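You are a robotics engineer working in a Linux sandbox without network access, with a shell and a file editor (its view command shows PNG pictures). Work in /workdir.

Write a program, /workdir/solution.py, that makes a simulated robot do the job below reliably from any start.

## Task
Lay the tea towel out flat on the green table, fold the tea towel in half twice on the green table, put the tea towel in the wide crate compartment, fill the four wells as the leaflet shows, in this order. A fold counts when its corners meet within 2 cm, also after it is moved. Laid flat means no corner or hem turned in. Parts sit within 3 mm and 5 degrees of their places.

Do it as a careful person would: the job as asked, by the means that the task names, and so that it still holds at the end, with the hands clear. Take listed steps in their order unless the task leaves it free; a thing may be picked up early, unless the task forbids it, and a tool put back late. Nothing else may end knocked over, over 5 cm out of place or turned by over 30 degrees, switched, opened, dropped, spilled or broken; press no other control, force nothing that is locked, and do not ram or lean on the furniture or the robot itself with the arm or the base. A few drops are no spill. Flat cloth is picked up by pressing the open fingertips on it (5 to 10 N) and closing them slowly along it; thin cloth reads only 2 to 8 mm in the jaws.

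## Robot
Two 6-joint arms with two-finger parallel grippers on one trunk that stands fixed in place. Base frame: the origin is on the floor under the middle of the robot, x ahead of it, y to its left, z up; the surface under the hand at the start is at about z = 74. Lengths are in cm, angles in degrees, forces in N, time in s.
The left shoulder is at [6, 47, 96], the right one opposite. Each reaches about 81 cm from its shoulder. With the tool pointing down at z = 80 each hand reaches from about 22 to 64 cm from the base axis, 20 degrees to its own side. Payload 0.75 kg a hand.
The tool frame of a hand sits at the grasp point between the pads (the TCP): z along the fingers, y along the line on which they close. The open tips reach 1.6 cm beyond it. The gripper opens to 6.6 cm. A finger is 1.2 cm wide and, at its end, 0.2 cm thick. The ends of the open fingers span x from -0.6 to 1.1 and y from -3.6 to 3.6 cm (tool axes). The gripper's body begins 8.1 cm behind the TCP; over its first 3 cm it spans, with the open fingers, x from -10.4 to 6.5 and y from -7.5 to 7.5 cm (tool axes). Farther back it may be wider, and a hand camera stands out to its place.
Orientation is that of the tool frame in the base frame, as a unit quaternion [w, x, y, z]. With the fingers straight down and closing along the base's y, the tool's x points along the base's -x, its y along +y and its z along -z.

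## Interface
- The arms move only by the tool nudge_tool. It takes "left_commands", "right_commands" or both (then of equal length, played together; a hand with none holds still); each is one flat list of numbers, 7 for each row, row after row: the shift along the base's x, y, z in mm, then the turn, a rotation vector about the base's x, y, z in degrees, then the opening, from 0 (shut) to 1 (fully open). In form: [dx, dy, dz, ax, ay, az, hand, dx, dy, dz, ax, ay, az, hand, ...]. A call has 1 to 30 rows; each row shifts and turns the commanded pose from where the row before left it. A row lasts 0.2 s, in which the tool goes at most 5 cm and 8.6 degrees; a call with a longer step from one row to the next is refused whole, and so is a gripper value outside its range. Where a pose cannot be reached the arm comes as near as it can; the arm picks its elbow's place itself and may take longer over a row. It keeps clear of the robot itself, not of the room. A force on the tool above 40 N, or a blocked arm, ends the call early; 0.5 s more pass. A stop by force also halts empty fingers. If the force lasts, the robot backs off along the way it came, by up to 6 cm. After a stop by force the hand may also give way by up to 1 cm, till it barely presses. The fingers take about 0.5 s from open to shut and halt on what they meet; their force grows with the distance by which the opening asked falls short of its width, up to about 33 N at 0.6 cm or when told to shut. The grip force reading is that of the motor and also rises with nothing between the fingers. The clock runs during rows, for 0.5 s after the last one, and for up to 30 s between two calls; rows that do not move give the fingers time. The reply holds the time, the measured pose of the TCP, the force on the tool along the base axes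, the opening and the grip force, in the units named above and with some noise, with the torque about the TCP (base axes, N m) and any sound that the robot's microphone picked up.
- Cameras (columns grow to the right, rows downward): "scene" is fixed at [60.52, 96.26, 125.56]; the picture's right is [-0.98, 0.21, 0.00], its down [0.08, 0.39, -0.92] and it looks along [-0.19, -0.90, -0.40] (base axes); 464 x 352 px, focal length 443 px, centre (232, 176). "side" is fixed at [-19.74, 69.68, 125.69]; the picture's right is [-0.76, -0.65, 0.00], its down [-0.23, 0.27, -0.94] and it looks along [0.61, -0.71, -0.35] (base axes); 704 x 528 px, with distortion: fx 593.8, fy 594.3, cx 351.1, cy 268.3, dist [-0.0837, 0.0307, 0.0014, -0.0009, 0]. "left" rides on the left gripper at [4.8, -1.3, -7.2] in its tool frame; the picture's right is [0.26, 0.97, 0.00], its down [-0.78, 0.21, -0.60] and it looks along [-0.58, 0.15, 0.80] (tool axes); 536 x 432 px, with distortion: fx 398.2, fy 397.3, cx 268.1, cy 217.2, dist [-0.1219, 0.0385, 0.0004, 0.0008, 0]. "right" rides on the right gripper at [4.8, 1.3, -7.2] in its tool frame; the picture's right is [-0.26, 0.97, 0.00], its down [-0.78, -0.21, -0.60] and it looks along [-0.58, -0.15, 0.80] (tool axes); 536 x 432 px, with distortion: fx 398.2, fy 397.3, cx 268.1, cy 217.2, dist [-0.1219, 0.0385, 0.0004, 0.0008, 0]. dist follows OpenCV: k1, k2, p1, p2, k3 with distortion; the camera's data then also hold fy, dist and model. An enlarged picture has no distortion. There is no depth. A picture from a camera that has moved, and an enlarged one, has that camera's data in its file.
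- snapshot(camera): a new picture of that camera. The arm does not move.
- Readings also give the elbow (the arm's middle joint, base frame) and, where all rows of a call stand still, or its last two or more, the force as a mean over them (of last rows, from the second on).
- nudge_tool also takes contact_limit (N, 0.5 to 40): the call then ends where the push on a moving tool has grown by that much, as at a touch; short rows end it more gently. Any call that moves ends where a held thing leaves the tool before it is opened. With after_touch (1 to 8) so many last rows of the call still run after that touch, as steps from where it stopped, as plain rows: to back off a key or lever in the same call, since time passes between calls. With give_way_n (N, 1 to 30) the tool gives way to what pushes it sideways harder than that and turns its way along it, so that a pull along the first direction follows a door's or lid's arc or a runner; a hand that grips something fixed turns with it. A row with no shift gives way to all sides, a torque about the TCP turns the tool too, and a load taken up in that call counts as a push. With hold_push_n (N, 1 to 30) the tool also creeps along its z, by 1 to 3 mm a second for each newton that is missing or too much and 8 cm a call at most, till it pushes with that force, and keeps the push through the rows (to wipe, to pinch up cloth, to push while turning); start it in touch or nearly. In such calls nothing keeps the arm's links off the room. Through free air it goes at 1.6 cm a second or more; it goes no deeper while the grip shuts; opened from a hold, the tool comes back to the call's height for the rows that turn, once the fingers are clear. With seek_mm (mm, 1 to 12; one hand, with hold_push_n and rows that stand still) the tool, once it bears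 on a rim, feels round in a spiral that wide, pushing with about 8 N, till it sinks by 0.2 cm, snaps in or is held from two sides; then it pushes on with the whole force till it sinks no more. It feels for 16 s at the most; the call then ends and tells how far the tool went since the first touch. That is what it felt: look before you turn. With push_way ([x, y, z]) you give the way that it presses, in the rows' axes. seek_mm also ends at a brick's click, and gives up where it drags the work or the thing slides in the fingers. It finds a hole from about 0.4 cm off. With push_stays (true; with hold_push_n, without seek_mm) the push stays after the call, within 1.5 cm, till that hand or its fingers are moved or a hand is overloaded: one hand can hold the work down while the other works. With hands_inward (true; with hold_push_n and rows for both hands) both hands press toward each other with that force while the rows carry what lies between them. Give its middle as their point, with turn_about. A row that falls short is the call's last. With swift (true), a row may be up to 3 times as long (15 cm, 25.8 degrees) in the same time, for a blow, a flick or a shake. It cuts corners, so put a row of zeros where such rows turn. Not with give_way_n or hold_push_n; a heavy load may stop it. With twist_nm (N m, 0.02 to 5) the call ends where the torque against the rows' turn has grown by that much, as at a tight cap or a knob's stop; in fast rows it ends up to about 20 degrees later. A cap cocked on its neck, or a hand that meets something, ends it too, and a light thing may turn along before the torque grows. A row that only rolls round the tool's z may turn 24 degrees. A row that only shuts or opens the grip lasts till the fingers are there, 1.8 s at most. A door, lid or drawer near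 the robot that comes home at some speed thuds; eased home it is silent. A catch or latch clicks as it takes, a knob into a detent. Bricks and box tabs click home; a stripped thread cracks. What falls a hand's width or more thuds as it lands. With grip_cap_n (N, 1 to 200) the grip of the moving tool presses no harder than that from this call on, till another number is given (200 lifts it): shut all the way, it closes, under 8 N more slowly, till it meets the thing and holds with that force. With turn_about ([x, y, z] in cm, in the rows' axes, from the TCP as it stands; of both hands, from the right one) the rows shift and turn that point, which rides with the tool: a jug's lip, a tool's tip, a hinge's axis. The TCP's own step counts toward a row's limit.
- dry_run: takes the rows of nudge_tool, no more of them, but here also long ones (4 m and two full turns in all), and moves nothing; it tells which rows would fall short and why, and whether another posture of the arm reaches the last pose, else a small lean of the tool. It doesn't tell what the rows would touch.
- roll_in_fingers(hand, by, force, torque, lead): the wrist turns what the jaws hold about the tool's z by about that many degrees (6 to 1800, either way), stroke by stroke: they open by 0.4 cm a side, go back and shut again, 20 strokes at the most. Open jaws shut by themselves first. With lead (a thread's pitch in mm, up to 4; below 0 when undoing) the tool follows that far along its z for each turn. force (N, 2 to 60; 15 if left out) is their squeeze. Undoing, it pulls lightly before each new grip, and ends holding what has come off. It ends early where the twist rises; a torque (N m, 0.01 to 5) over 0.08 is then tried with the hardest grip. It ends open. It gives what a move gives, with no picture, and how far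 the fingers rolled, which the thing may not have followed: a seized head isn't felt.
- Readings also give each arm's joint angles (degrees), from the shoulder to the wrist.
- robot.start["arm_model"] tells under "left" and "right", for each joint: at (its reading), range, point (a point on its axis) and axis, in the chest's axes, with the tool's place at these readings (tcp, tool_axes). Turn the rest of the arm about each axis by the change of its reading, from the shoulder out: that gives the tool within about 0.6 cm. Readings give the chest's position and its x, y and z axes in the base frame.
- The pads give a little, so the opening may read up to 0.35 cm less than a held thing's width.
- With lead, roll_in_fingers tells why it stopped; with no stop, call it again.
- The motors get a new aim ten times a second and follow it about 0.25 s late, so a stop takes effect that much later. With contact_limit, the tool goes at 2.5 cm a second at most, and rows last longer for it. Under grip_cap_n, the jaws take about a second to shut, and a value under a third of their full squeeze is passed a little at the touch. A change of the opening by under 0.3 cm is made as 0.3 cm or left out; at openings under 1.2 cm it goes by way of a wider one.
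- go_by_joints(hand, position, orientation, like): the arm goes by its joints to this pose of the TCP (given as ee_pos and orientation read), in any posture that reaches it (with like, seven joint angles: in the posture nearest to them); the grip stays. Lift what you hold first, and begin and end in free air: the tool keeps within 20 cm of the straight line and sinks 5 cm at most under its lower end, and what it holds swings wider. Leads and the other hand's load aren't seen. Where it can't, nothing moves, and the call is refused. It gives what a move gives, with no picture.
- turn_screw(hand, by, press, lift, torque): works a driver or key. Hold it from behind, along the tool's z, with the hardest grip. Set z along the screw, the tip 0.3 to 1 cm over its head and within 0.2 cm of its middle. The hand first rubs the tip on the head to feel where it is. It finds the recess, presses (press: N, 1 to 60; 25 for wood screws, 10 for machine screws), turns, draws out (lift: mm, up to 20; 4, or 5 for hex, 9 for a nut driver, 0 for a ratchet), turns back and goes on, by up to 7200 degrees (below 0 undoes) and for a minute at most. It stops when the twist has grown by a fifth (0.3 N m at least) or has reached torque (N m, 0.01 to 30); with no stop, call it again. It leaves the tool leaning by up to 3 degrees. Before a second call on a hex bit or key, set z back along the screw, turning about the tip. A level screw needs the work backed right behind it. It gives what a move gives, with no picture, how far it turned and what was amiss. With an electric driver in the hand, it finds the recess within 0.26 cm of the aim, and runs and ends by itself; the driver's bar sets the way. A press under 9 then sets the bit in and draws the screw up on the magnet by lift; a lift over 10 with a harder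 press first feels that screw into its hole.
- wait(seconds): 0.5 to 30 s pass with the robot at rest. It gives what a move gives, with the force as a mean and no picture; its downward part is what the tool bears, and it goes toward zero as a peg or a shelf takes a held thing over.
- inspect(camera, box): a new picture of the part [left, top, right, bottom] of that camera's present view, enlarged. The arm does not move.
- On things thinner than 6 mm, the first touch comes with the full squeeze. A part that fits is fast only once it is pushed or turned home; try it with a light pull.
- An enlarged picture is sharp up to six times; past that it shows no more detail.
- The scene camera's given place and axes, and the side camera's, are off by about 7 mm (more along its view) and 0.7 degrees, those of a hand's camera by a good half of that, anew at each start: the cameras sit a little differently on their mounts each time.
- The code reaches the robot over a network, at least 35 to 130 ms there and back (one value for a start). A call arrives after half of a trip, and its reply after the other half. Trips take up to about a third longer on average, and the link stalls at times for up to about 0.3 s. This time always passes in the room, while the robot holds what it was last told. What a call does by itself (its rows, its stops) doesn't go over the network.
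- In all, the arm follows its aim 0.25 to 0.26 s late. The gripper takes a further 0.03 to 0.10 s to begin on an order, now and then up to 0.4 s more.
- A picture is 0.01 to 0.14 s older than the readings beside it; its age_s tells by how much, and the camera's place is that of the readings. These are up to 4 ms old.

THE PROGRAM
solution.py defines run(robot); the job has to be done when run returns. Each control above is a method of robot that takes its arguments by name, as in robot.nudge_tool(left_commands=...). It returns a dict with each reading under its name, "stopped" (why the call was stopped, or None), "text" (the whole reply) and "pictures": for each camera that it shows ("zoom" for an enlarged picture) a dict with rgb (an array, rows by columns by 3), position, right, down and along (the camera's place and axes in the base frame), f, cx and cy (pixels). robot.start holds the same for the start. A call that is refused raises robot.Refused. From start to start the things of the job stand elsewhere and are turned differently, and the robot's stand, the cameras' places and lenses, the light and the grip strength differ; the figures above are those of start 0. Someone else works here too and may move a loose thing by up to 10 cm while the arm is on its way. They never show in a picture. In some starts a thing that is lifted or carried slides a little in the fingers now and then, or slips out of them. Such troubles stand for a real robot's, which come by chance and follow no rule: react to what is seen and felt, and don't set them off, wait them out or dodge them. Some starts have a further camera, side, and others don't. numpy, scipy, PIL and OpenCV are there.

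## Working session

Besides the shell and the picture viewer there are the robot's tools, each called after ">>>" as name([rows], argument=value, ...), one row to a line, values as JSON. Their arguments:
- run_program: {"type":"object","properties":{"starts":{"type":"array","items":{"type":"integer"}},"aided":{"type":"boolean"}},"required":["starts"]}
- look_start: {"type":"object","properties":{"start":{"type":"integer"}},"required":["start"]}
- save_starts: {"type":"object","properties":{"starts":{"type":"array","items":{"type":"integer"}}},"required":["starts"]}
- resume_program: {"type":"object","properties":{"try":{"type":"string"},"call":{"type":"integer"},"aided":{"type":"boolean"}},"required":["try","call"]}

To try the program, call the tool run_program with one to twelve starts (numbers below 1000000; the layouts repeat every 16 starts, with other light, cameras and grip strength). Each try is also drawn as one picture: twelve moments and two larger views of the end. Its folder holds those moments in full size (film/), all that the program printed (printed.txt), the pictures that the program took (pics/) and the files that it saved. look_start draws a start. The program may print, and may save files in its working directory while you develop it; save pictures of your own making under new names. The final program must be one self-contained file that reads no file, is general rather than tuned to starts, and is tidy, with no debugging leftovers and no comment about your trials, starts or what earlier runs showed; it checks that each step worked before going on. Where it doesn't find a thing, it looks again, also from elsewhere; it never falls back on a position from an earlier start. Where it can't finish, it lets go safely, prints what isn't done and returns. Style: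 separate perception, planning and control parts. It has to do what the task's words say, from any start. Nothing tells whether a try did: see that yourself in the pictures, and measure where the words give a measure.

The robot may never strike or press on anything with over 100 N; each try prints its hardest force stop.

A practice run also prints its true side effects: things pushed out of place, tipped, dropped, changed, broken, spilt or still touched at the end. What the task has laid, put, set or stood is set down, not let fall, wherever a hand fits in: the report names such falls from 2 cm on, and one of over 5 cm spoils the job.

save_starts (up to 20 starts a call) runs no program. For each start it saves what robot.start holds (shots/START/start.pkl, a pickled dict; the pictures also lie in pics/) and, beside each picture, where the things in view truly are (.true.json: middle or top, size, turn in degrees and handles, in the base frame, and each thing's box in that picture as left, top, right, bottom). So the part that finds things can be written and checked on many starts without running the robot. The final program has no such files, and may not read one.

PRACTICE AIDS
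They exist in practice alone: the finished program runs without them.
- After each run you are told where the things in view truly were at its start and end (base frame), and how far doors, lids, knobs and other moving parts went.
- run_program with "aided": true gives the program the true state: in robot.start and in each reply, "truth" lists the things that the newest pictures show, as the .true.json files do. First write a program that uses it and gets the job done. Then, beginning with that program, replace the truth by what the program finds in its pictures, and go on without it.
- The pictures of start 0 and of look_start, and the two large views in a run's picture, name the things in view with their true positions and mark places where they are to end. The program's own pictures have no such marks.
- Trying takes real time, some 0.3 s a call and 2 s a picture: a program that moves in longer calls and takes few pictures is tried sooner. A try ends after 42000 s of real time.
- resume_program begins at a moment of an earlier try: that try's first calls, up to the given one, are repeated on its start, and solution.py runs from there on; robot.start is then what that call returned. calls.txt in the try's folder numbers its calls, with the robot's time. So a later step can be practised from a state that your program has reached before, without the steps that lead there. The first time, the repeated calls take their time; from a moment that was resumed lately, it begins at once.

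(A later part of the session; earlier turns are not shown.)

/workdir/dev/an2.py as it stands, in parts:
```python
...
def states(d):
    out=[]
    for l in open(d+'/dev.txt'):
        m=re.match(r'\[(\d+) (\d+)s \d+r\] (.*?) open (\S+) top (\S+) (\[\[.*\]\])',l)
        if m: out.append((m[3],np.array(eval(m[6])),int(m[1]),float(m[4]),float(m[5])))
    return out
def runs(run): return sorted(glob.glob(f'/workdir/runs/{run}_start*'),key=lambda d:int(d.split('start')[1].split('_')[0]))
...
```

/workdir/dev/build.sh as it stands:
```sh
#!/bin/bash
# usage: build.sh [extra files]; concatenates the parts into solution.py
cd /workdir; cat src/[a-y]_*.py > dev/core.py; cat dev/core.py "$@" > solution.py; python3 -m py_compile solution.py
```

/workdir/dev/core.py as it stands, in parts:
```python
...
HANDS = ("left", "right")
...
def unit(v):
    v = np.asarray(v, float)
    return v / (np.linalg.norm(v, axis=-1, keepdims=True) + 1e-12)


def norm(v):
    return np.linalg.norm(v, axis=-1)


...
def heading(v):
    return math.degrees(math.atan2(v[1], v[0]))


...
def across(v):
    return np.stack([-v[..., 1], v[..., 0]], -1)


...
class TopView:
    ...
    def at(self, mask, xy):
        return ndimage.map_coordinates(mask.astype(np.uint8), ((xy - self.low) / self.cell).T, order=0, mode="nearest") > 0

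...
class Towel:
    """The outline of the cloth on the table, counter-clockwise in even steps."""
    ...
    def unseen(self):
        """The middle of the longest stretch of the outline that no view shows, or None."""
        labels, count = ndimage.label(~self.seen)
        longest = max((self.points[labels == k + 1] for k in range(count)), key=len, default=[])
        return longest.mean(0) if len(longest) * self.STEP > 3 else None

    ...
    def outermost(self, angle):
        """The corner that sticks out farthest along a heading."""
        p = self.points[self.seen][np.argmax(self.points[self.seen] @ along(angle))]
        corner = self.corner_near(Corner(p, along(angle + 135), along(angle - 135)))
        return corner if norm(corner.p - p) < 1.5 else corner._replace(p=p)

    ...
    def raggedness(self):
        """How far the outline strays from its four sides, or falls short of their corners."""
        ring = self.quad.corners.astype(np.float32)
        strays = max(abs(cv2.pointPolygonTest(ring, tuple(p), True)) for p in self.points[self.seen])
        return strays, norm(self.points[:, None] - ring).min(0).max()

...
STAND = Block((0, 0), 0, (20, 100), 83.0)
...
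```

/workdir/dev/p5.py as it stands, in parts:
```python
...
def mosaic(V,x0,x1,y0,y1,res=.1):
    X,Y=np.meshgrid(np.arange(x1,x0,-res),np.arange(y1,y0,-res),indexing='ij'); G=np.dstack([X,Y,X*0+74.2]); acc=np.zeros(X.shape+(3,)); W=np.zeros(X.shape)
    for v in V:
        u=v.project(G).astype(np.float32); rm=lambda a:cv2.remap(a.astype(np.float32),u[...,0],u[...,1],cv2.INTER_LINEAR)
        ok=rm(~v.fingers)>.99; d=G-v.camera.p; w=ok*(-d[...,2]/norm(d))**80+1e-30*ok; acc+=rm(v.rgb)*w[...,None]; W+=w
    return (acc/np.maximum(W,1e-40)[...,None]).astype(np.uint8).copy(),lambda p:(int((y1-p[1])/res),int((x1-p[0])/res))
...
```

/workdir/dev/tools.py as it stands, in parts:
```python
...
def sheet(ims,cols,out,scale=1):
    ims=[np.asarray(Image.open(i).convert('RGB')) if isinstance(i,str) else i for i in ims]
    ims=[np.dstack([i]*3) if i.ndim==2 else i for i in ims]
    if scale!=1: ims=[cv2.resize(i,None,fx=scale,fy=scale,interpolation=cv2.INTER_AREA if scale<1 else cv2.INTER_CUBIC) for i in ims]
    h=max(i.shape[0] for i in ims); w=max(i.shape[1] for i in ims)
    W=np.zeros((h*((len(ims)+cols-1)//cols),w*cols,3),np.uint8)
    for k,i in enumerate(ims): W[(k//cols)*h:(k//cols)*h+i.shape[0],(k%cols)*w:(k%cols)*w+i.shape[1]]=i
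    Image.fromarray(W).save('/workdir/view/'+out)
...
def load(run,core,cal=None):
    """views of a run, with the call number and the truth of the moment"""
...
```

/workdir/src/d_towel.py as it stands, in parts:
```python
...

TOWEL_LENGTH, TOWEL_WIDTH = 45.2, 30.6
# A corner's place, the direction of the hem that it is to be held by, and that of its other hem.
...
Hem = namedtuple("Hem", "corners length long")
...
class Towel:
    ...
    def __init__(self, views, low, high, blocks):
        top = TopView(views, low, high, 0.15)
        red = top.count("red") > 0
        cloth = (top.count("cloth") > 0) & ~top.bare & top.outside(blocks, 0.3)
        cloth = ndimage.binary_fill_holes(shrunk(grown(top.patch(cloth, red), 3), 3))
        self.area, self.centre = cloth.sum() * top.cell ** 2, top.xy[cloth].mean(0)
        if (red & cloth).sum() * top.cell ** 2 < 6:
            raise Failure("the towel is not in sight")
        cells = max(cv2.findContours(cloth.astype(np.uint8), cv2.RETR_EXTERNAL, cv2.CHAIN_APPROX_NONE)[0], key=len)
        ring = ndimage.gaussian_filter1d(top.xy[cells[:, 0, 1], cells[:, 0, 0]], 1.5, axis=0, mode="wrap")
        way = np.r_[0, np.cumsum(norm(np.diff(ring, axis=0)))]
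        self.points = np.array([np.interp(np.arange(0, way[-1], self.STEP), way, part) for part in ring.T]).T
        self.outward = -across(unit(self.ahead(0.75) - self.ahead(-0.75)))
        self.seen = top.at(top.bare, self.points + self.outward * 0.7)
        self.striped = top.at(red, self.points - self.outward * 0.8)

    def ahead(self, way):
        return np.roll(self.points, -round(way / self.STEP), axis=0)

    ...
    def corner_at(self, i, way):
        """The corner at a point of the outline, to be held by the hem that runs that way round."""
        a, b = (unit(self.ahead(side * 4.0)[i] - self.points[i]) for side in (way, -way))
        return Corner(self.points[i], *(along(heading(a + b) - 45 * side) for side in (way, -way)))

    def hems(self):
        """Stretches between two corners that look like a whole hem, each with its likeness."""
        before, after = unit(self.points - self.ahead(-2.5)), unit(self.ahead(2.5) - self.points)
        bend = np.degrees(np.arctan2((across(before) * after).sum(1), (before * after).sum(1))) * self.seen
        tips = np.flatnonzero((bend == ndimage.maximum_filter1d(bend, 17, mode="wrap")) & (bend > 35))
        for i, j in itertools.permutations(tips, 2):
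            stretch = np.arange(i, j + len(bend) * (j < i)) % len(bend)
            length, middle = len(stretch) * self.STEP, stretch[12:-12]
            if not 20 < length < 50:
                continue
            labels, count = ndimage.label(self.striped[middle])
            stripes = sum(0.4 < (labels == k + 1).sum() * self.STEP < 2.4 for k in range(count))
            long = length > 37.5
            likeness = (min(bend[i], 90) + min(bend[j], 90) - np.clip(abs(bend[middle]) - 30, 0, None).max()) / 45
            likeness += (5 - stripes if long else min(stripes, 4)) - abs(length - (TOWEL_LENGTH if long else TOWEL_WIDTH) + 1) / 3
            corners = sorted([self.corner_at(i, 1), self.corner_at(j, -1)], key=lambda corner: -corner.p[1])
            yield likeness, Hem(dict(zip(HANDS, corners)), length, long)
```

View /workdir/view/a.png

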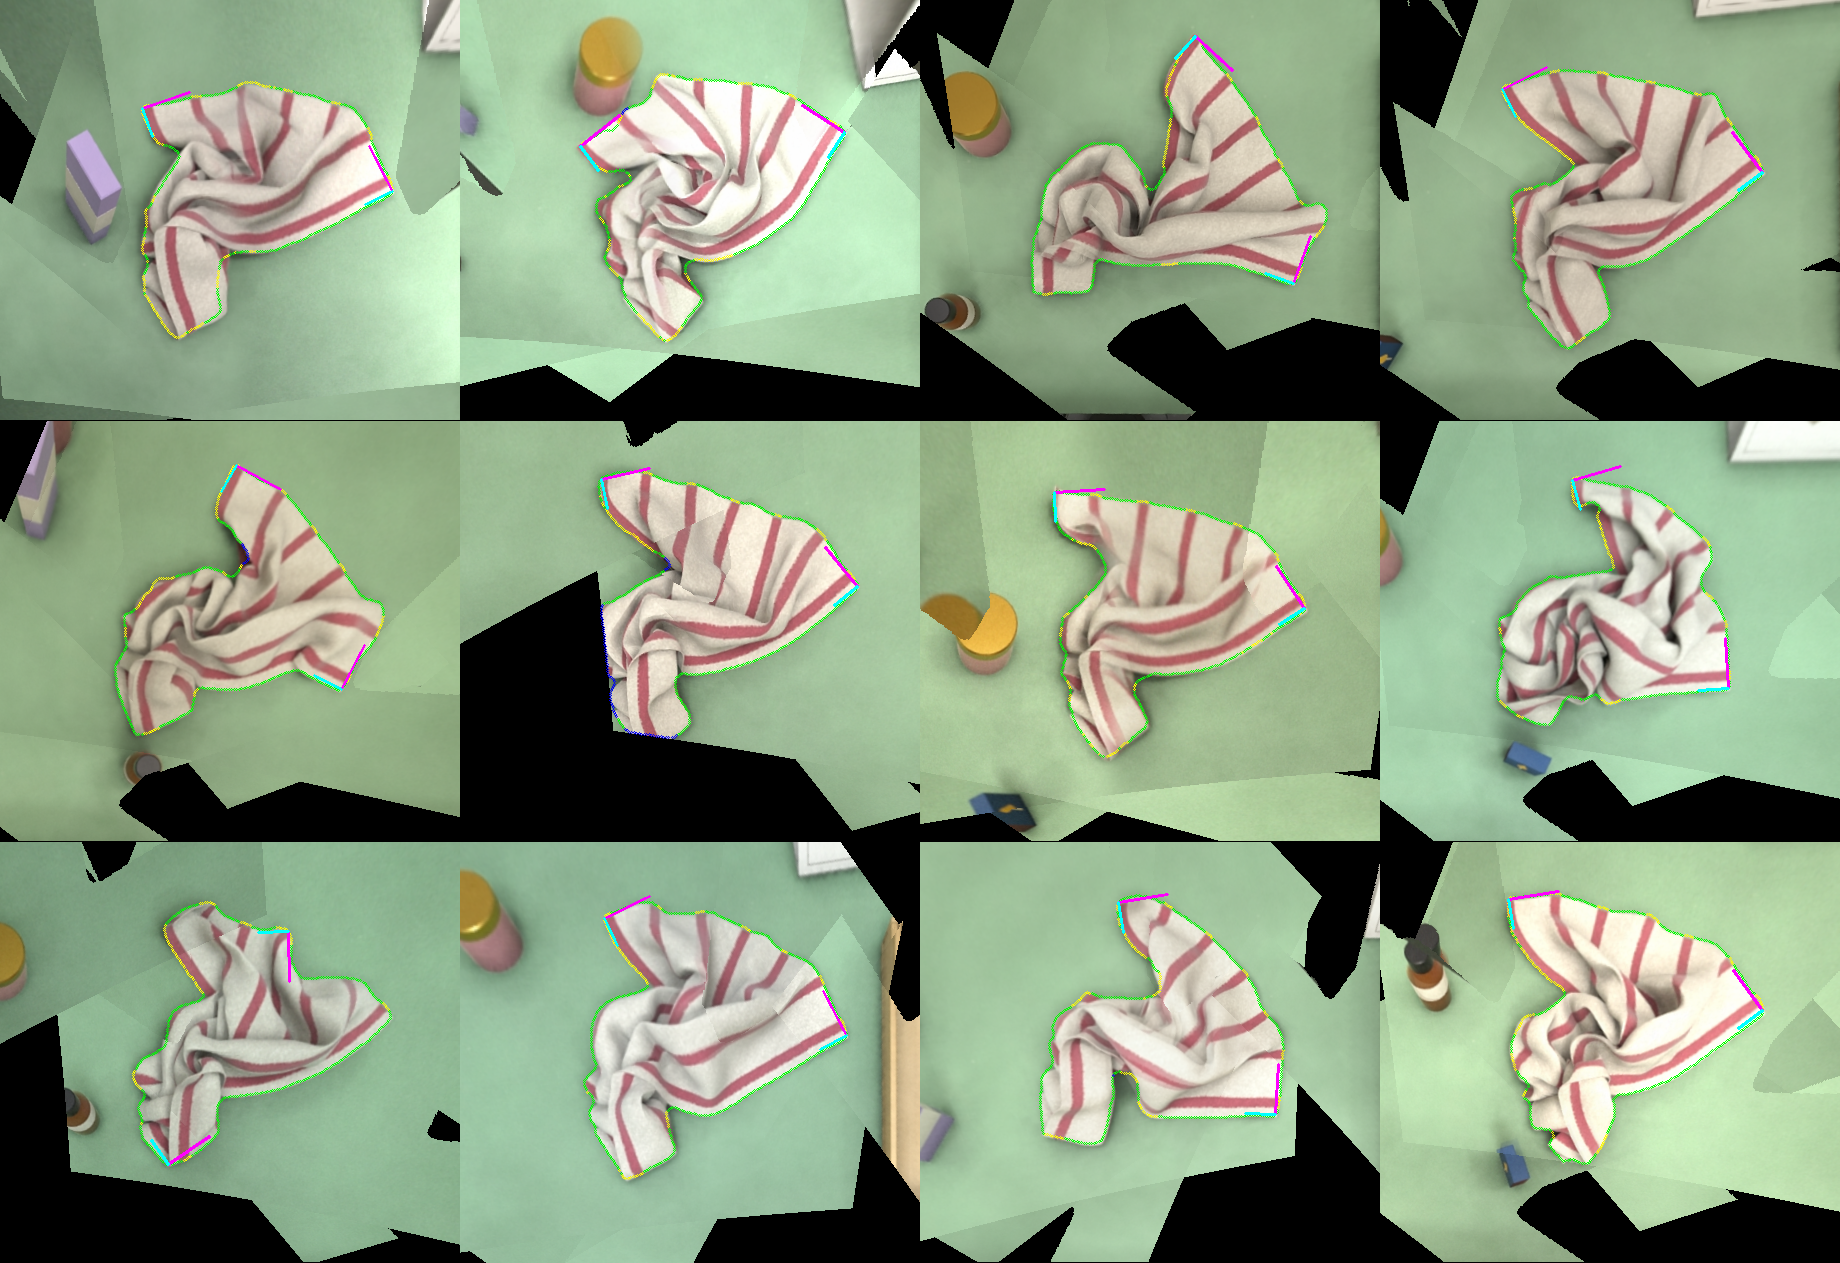

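```bash
cd /workdir/dev; python3 - <<'EOF'
p='../src/d_towel.py'; s=open(p).read()
s=s.replace('''        self.striped = top.at(red, self.points - self.outward * 0.8)
''','''        self.striped = np.array([top.at(red, self.points - self.outward * depth) for depth in (0.8, 1.3, 1.8, 2.3)])
''')
a=s.index("    def hems(self):")
s=s[:a]+'''    def hems(self):
        """Stretches between two corners that look like a whole hem, each with its likeness.

        The stripes end on the short hems and run alongside the long ones.
        """
        before, after = unit(self.points - self.ahead(-2.5)), unit(self.ahead(2.5) - self.points)
        bend = np.degrees(np.arctan2((across(before) * after).sum(1), (before * after).sum(1))) * self.seen
        tips = np.flatnonzero((bend == ndimage.maximum_filter1d(bend, 17, mode="wrap")) & (bend > 35))
        bordered = self.striped.any(0)
        for i, j in itertools.permutations(tips, 2):
            stretch = np.arange(i - 16, j + 16 + len(bend) * (j < i)) % len(bend)
            length, middle, beyond = (len(stretch) - 32) * self.STEP, stretch[28:-28], np.r_[stretch[:12], stretch[-12:]]
            if not 20 < length < 50:
                continue
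            long = length > 37.5
            likeness = (min(bend[i], 90) + min(bend[j], 90) - max(0, abs(bend[middle]).max() - 30) / 2) / 45
            likeness -= abs(length - (TOWEL_LENGTH if long else TOWEL_WIDTH)) / 3
            if long:
                likeness += 8 * bordered[middle].mean() * (norm(self.points[i] - self.points[j]) / length) ** 2
            else:
                labels, count = ndimage.label(self.striped[0, middle])
                stripe_ends = sum(0.4 < (labels == k + 1).sum() * self.STEP < 2.4 for k in range(count))
                likeness += min(stripe_ends, 4) * 0.75 + 3 * bordered[beyond].mean()
            corners = sorted([self.corner_at(i, 1), self.corner_at(j, -1)], key=lambda corner: -corner.p[1])
            yield likeness, Hem(dict(zip(HANDS, corners)), length, long)
'''
open(p,'w').write(s)
EOF
bash build.sh; python3 p5.py; cat tags.py; ls ../runs | grep 019 | tr '\n' ' '; grep -o '^\[[0-9]* [0-9]*s [0-9]*r\] [A-Za-z0-9 ]* open' ../runs/019_start35/dev.txt | tr '\n' ';'
```

```text
0 near -1.1 0.3s [('9.4', 31.25), ('6.8', 29.25), ('6.6', 32.0)] [-0.45 -0.07] [-0.1   0.07] None
# tags.py run starts tag-regex cams back cols scale : pictures just before matching states
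import sys,re,os
from an2 import *
only=sys.argv[2].split(',') if sys.argv[2] else None; cams=sys.argv[4].split(','); B=int(sys.argv[5]); ims=[]
for d in runs(sys.argv[1]):
    s=d.split('start')[1]
    if only and s not in only: continue
    L=pickle.load(open(d+'/log.pkl','rb'))
    for t,C,n,*_ in states(d):
        if not re.match(sys.argv[3],t): continue
        for c in cams:
            k=[i for i in range(n-B,n+1) if L[i][0]=='snapshot' and L[i][1]['camera']==c]
            if not k: ims.append(np.zeros((9,9,3),np.uint8)); continue
            p=L[k[-1]][2]['pictures'][c]; im=np.ascontiguousarray(p['rgb']).copy()
            if c in('scene','side'):
                u=proj(p,C.mean(0)); im=cv2.resize(cv2.getRectSubPix(im,(214,173),tuple(u.astype(float))),(536,432),interpolation=cv2.INTER_CUBIC)
            cv2.putText(im,f'{s} {t}',(5,25),0,.9,(255,255,0),2); ims.append(im)
sheet(ims,int(sys.argv[6]),'a.png',float(sys.argv[7]))
019_start19 019_start21 019_start3 019_start35 019_start37 019_start5 019_start51 019_start53 019_start67 019_start69 019_start83 019_start85 [38 54s 161r] parked open;[47 73s 303r] hang open;[52 85s 446r] let go open;[60 101s 630r] hung open;[64 106s 681r] laid open;[73 116s 717r] lay open;[84 132s 866r] gripped open;[89 136s 905r] hungC open;[94 140s 950r] held1 open;[100 146s 981r] FOLD1 open;[111 166s 1078r] overhang open;[121 178s 1132r] gripped2 open;[125 182s 1170r] apex2 open;[129 185s 1209r] over2 open;[133 187s 1241r] held2 open;[137 190s 1271r] FOLD2 open;[148 207s 1395r] SKID open;[157 218s 1476r] gripped3 open;[160 224s 1556r] hang3 open;[163 229s 1609r] held3 open;[166 232s 1633r] MOVED open;[170 235s 1645r] end open;Traceback (most recent call last):
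  File "/workdir/dev/p5.py", line 20, in <module>
    for p,se,st in zip(t.points,t.seen,t.striped): cv2.circle(im,px(p),1,(0,0,255) if not se else (255,255,0) if st else (0,255,0))
                                                                                                                 ^^
ValueError: The truth value of an array with more than one element is ambiguous. Use a.any() or a.all()
```

```bash
cd /workdir/dev; sed -i 's/t.seen,t.striped)/t.seen,t.striped[0])/' p5.py; python3 p5.py; cat an2.py | head -30; cat > p6.py <<'EOF'
from tools import *
from an2 import states,runs
from p5 import mosaic
import core,time,sys
from core import *
tag=sys.argv[1]; n=int(sys.argv[2]); ims=[]
for d in runs('019'):
    s=int(d.split('start')[1]); arms,V=load(f'019_start{s}',core,pickle.load(open(f'/workdir/runs/012_start{s}/cal.pkl','rb')))
    for t,C,k,*r in states(d):
        if t!=tag: continue
        W=[v for v in V if v.n<=k][-n:]; T=Towel(W,(21.2,-19),(68,54.3),[STAND]); C=C[:,:2]
        if tag=='let go':
            c=T.outermost(-135); print(s,c.p-C[1],round(heading(c.a)),round(heading(c.b)),round(heading(C[0]-C[1])),T.unseen()); Q=[c.p+c.a*5,c.p,c.p+c.b*5]
        else:
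            q=T.quad; Q=q.corners; H=sorted(T.hems(),key=lambda h:-h[0])
            e=C[[1,0,3,2]]-Q if tag=='lay' else C[[1,1,2,2]]*0
            print(s,q.widths.round(1),q.lengths.round(1),np.round(T.raggedness(),1),'area %.0f'%T.area,e.round(1).ravel() if tag=='lay' else (C[1]-C[0],C[2]-C[3]),T.unseen(),[('%.1f'%a,b.length,round(b.corners['left'].p[0])) for a,b in H[:3]] if tag=='lay' else '')
        im,px=mosaic(W,22,64,-18,58 if tag!='lay' else 42,.125)
        for p,se in zip(T.points,T.seen): cv2.circle(im,px(p),0,(0,0,255) if not se else (0,255,0))
        cv2.polylines(im,[np.array([px(p) for p in Q])],tag!='let go',(255,0,255))
        for p in C: cv2.circle(im,px(p),3,(255,255,0))
        ims.append(im)
sheet(ims,4 if tag=='lay' else 3,'a.png')
EOF
python3 p6.py lay 4
```

```text
0 near -1.1 0.3s [('9.4', 31.25), ('6.8', 29.25), ('6.6', 32.0)] [-0.45 -0.07] [-0.1   0.07] None
1 near -0.8 0.3s [('9.1', 31.5), ('6.1', 27.5), ('5.5', 31.5)] [-0.14 -0.84] [-0.35 -0.37] None
2 near -1.1 0.3s [('8.9', 31.0), ('6.7', 23.0), ('5.7', 31.25)] [ 1.15 -1.04] [-0.13 -0.06] None
3 near -0.6 0.3s [('9.2', 31.25), ('4.7', 22.0), ('4.3', 29.75)] [-0.44  0.38] [0.06 0.64] None
4 near -0.6 0.3s [('9.3', 30.5), ('6.3', 33.75), ('6.2', 32.75)] [-0.23  0.38] [0.25 0.18] None
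5 near -0.5 0.3s [('8.5', 30.0), ('3.2', 46.5), ('2.6', 32.75)] [ 1.99 -0.42] [ 0.57 -0.14] [43.52 19.02]
8 near -0.7 0.2s [('8.0', 30.0), ('7.2', 32.5), ('6.4', 34.25)] [1.3  0.26] [0.4  0.82] None
9 near -0.5 0.3s [('9.1', 31.5), ('5.5', 34.75), ('5.1', 33.0)] [-0.13 -0.15] [0.34 0.07] None
12 near -0.9 0.3s [('7.0', 30.0), ('5.0', 33.5), ('4.4', 44.5)] [ 1.17 -0.87] [-0.05 -0.39] None
13 near -0.7 0.2s [('9.5', 31.0), ('6.2', 26.5), ('5.4', 30.25)] [-0.    0.07] [0.22 0.24] None
14 near -0.9 0.2s [('8.8', 31.0), ('5.3', 31.25), ('4.6', 32.25)] [ 2.23 -0.06] [ 0.22 -0.4 ] None
15 near 0.4 0.2s [('8.9', 30.25), ('5.8', 33.5), ('5.6', 28.5)] [ 2.39 -0.27] [1.21 0.31] None
import sys,re,glob,numpy as np
from tools import *
def states(d):
    out=[]
    for l in open(d+'/dev.txt'):
        m=re.match(r'\[(\d+) (\d+)s \d+r\] (.*?) open (\S+) top (\S+) (\[\[.*\]\])',l)
        if m: out.append((m[3],np.array(eval(m[6])),int(m[1]),float(m[4]),float(m[5])))
    return out
def runs(run): return sorted(glob.glob(f'/workdir/runs/{run}_start*'),key=lambda d:int(d.split('start')[1].split('_')[0]))
def skew(C,held=None):
    u=C[2]+C[3]-C[0]-C[1]; v=C[0]+C[3]-C[1]-C[2]
    return -np.degrees(np.arcsin(u@v/np.linalg.norm(u)/np.linalg.norm(v)))
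if __name__=='__main__':
  for d in runs(sys.argv[1]):
    print(d.split('start')[1],' | '.join('%s %.1f (%s)'%(t,skew(C),' '.join('%.1f'%x for x in np.linalg.norm(C-np.roll(C,-1,0),axis=1))) for t,C,*_ in states(d) if re.match(sys.argv[2],t)))
3 [30.3 31.8] [45.  45.1] [0.5 0.5] area 1426 [ 0.1  0.2  0.1 -1.   0.3 -0.6  0.7 -0.2] None [('11.5', 45.25, 59), ('11.3', 44.5, 27), ('9.3', 31.5, 27)]
5 [31.4 31.7] [45.3 45.4] [0.4 0.5] area 1440 [-0.4  0.1 -0.5 -0.1 -1.  -0.  -0.7 -0.3] None [('11.7', 45.25, 29), ('11.5', 45.25, 60), ('9.6', 31.5, 27)]
19 [29.6 31.6] [45. 45.] [1.1 1. ] area 1422 [-0.6  0.5 -0.2 -0.7  0.2 -0.4  0.6 -1.1] None [('11.8', 45.25, 59), ('10.3', 44.25, 28), ('9.0', 31.25, 59)]
21 [30.6 31.4] [45.3 44.2] [0.4 0.5] area 1412 [-0.4  0.7 -0.7  0.3 -1.3  0.2 -0.7  0.2] None [('11.5', 45.25, 58), ('10.9', 44.0, 28), ('9.5', 31.0, 28)]
35 [29.9 31.7] [45.1 44.9] [0.9 0.8] area 1425 [-0.2  0.1  0.  -0.9  0.3 -0.7  0.7 -1. ] None [('11.7', 45.25, 59), ('10.5', 44.5, 28), ('9.0', 31.25, 59)]
37 [30.8 31.4] [45.  43.7] [0.5 0.5] area 1407 [-0.8  0.6 -0.6  0.2 -1.2  0.2 -0.9 -0.1] None [('11.4', 45.0, 59), ('10.8', 43.25, 28), ('9.3', 31.25, 28)]
51 [30.6 31.5] [45.1 44.8] [0.6 1. ] area 1425 [-0.   0.2 -0.  -0.9  0.3 -0.7  0.7 -1.4] None [('11.6', 45.0, 59), ('10.5', 43.75, 28), ('9.2', 30.5, 28)]
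53 [30.9 31.7] [45.3 43.8] [0.7 0.5] area 1406 [-0.8 -0.  -0.7 -0.3 -1.2 -0.2 -0.8 -0.7] None [('11.4', 45.5, 60), ('10.8', 43.25, 30), ('9.2', 31.25, 30)]
67 [29.5 31.6] [45.  44.9] [1.2 0.9] area 1424 [-0.5  0.5 -0.  -0.7  0.4 -0.5  0.8 -1. ] None [('11.6', 45.25, 59), ('10.3', 44.25, 28), ('8.8', 31.25, 28)]
69 [30.8 31.5] [45.  45.5] [0.3 0.3] area 1438 [-0.9  0.3 -0.7 -0.1 -1.   0.1 -0.9 -0.3] None [('11.7', 45.0, 61), ('11.7', 45.25, 30), ('9.6', 31.25, 27)]
83 [29.5 31.6] [45.2 45. ] [1.3 0.9] area 1427 [-0.3  0.  -0.2 -1.1  0.3 -1.2  0.8 -1.4] None [('11.3', 45.0, 59), ('10.2', 44.75, 28), ('8.7', 31.0, 28)]
85 [31.  31.6] [45.3 45.1] [0.3 0.5] area 1434 [-0.6  0.3 -0.6  0.3 -1.2  0.1 -1.1  0. ] None [('11.5', 45.25, 61), ('11.5', 44.75, 29), ('9.2', 31.75, 29)]
```

View /workdir/view/a.png

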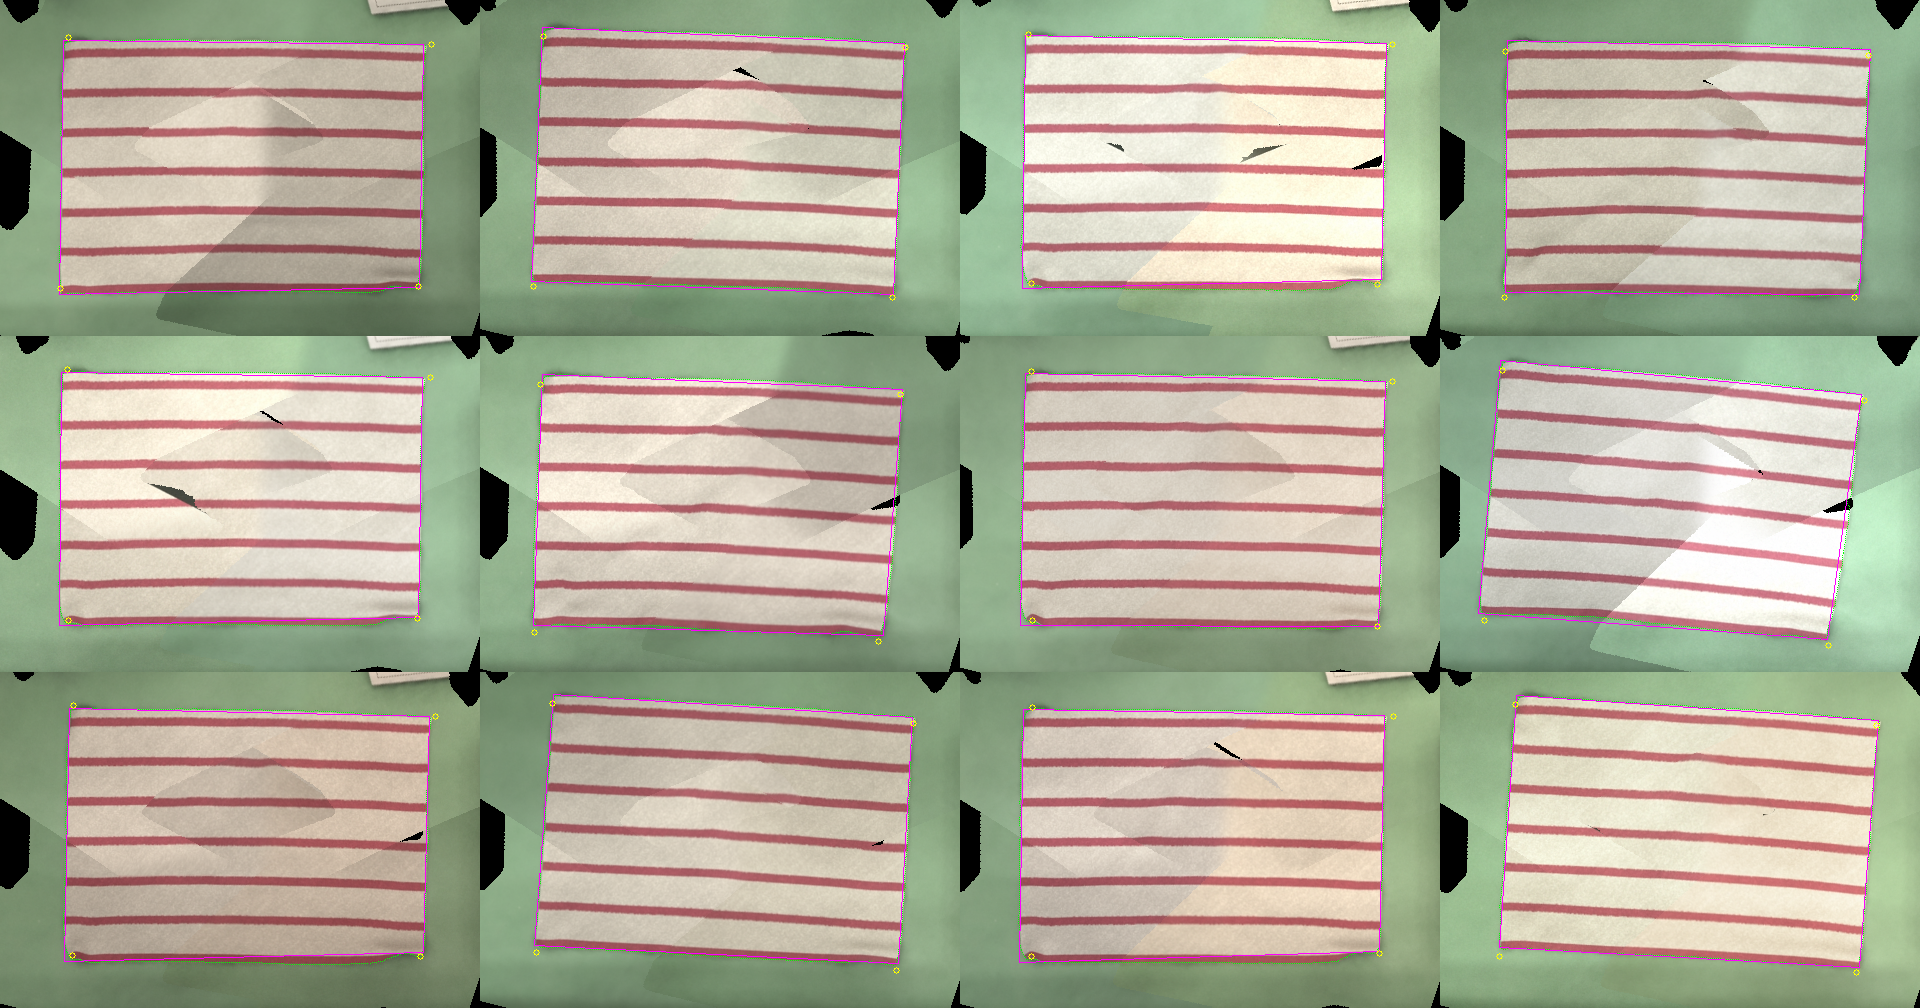

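```bash
cd /workdir/dev; sed -i 's/TOWEL_LENGTH, TOWEL_WIDTH = 45.2, 30.6/TOWEL_LENGTH, TOWEL_WIDTH = 45.2, 31.2/' ../src/d_towel.py; bash build.sh; python3 p6.py FOLD1 2; cp ../view/a.png ../view/b.png; sed -i 's/(21.2,-19),(68,54.3),\[STAND\]/(21.2,-19.2),(68,54.3),[STAND]/' p6.py; python3 p6.py 'let go' 1
```

```text
3 [14.5 14.3] [45.7 45.2] [1.1 0.9] area 711 (array([-0.8,  0.4]), array([0.2, 0.8])) None 
5 [16.4 15.1] [44.9 46.4] [1.  0.6] area 729 (array([-0.4,  0.5]), array([-3.1,  2.2])) [49.78 -6.03] 
19 [15.8 16.2] [45.5 45.7] [0.9 1.5] area 750 (array([-0.4,  0.6]), array([-0.8, -0.3])) [49.67 -6.67] 
21 [15.8 17.2] [45.6 44.9] [1.  0.6] area 748 (array([-1. ,  1.1]), array([-3.2,  0.7])) None 
35 [15.8 15.5] [45.6 44.7] [0.5 0.6] area 721 (array([-0.6,  0.9]), array([-1.6,  0.4])) None 
51 [16.1 16.2] [44.7 46.1] [1.2 0.7] area 751 (array([-0.8,  0.7]), array([-1.,  0.])) None 
53 [15.8 17.4] [45.3 44.9] [1.5 0.4] area 772 (array([-0.8,  1.8]), array([-4.1,  1.5])) None 
67 [15.4 15.7] [45.8 45.1] [1.  1.3] area 721 (array([-1.2,  0.5]), array([-0.8,  0.4])) None 
69 [16.2 17.6] [45.  47.4] [1.6 1.8] area 748 (array([-0.7,  1.6]), array([3.3, 1.5])) [48.76 -5.89] 
83 [15.9 16.3] [45.  45.9] [1.  0.7] area 755 (array([-0.9,  0.9]), array([-0.8,  0. ])) [50.44 -6.55] 
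85 [15.6 17.5] [45.2 45.6] [1.3 0.3] area 777 (array([-0.6,  1.8]), array([-3.7,  1.5])) None 
3 [-0.01 -0.12] 26 119 27 [35.79 21.37]
5 [ 0.41 -0.53] 30 120 31 [37.96 18.11]
19 [ 0.22 -0.34] 22 114 22 [35.61 19.77]
21 [ 0.29 -0.57] 25 113 30 [37.69 20.55]
35 [0.04 0.05] 23 116 24 [35.17 15.88]
37 [ 0.38 -0.49] 27 119 29 [39.14 29.24]
51 [ 0.11 -0.06] 22 114 22 [33.35 13.42]
53 [ 0.18 -0.26] 25 110 26 [36.11 20.41]
67 [-0.01 -0.32] 19 112 20 [33.24 13.64]
69 [ 0.54 -0.43] 30 120 31 [39.43 25.7 ]
83 [0.28 0.15] 26 118 26 [34.82 15.27]
85 [ 0.58 -0.72] 28 119 29 [39.9  24.09]
```

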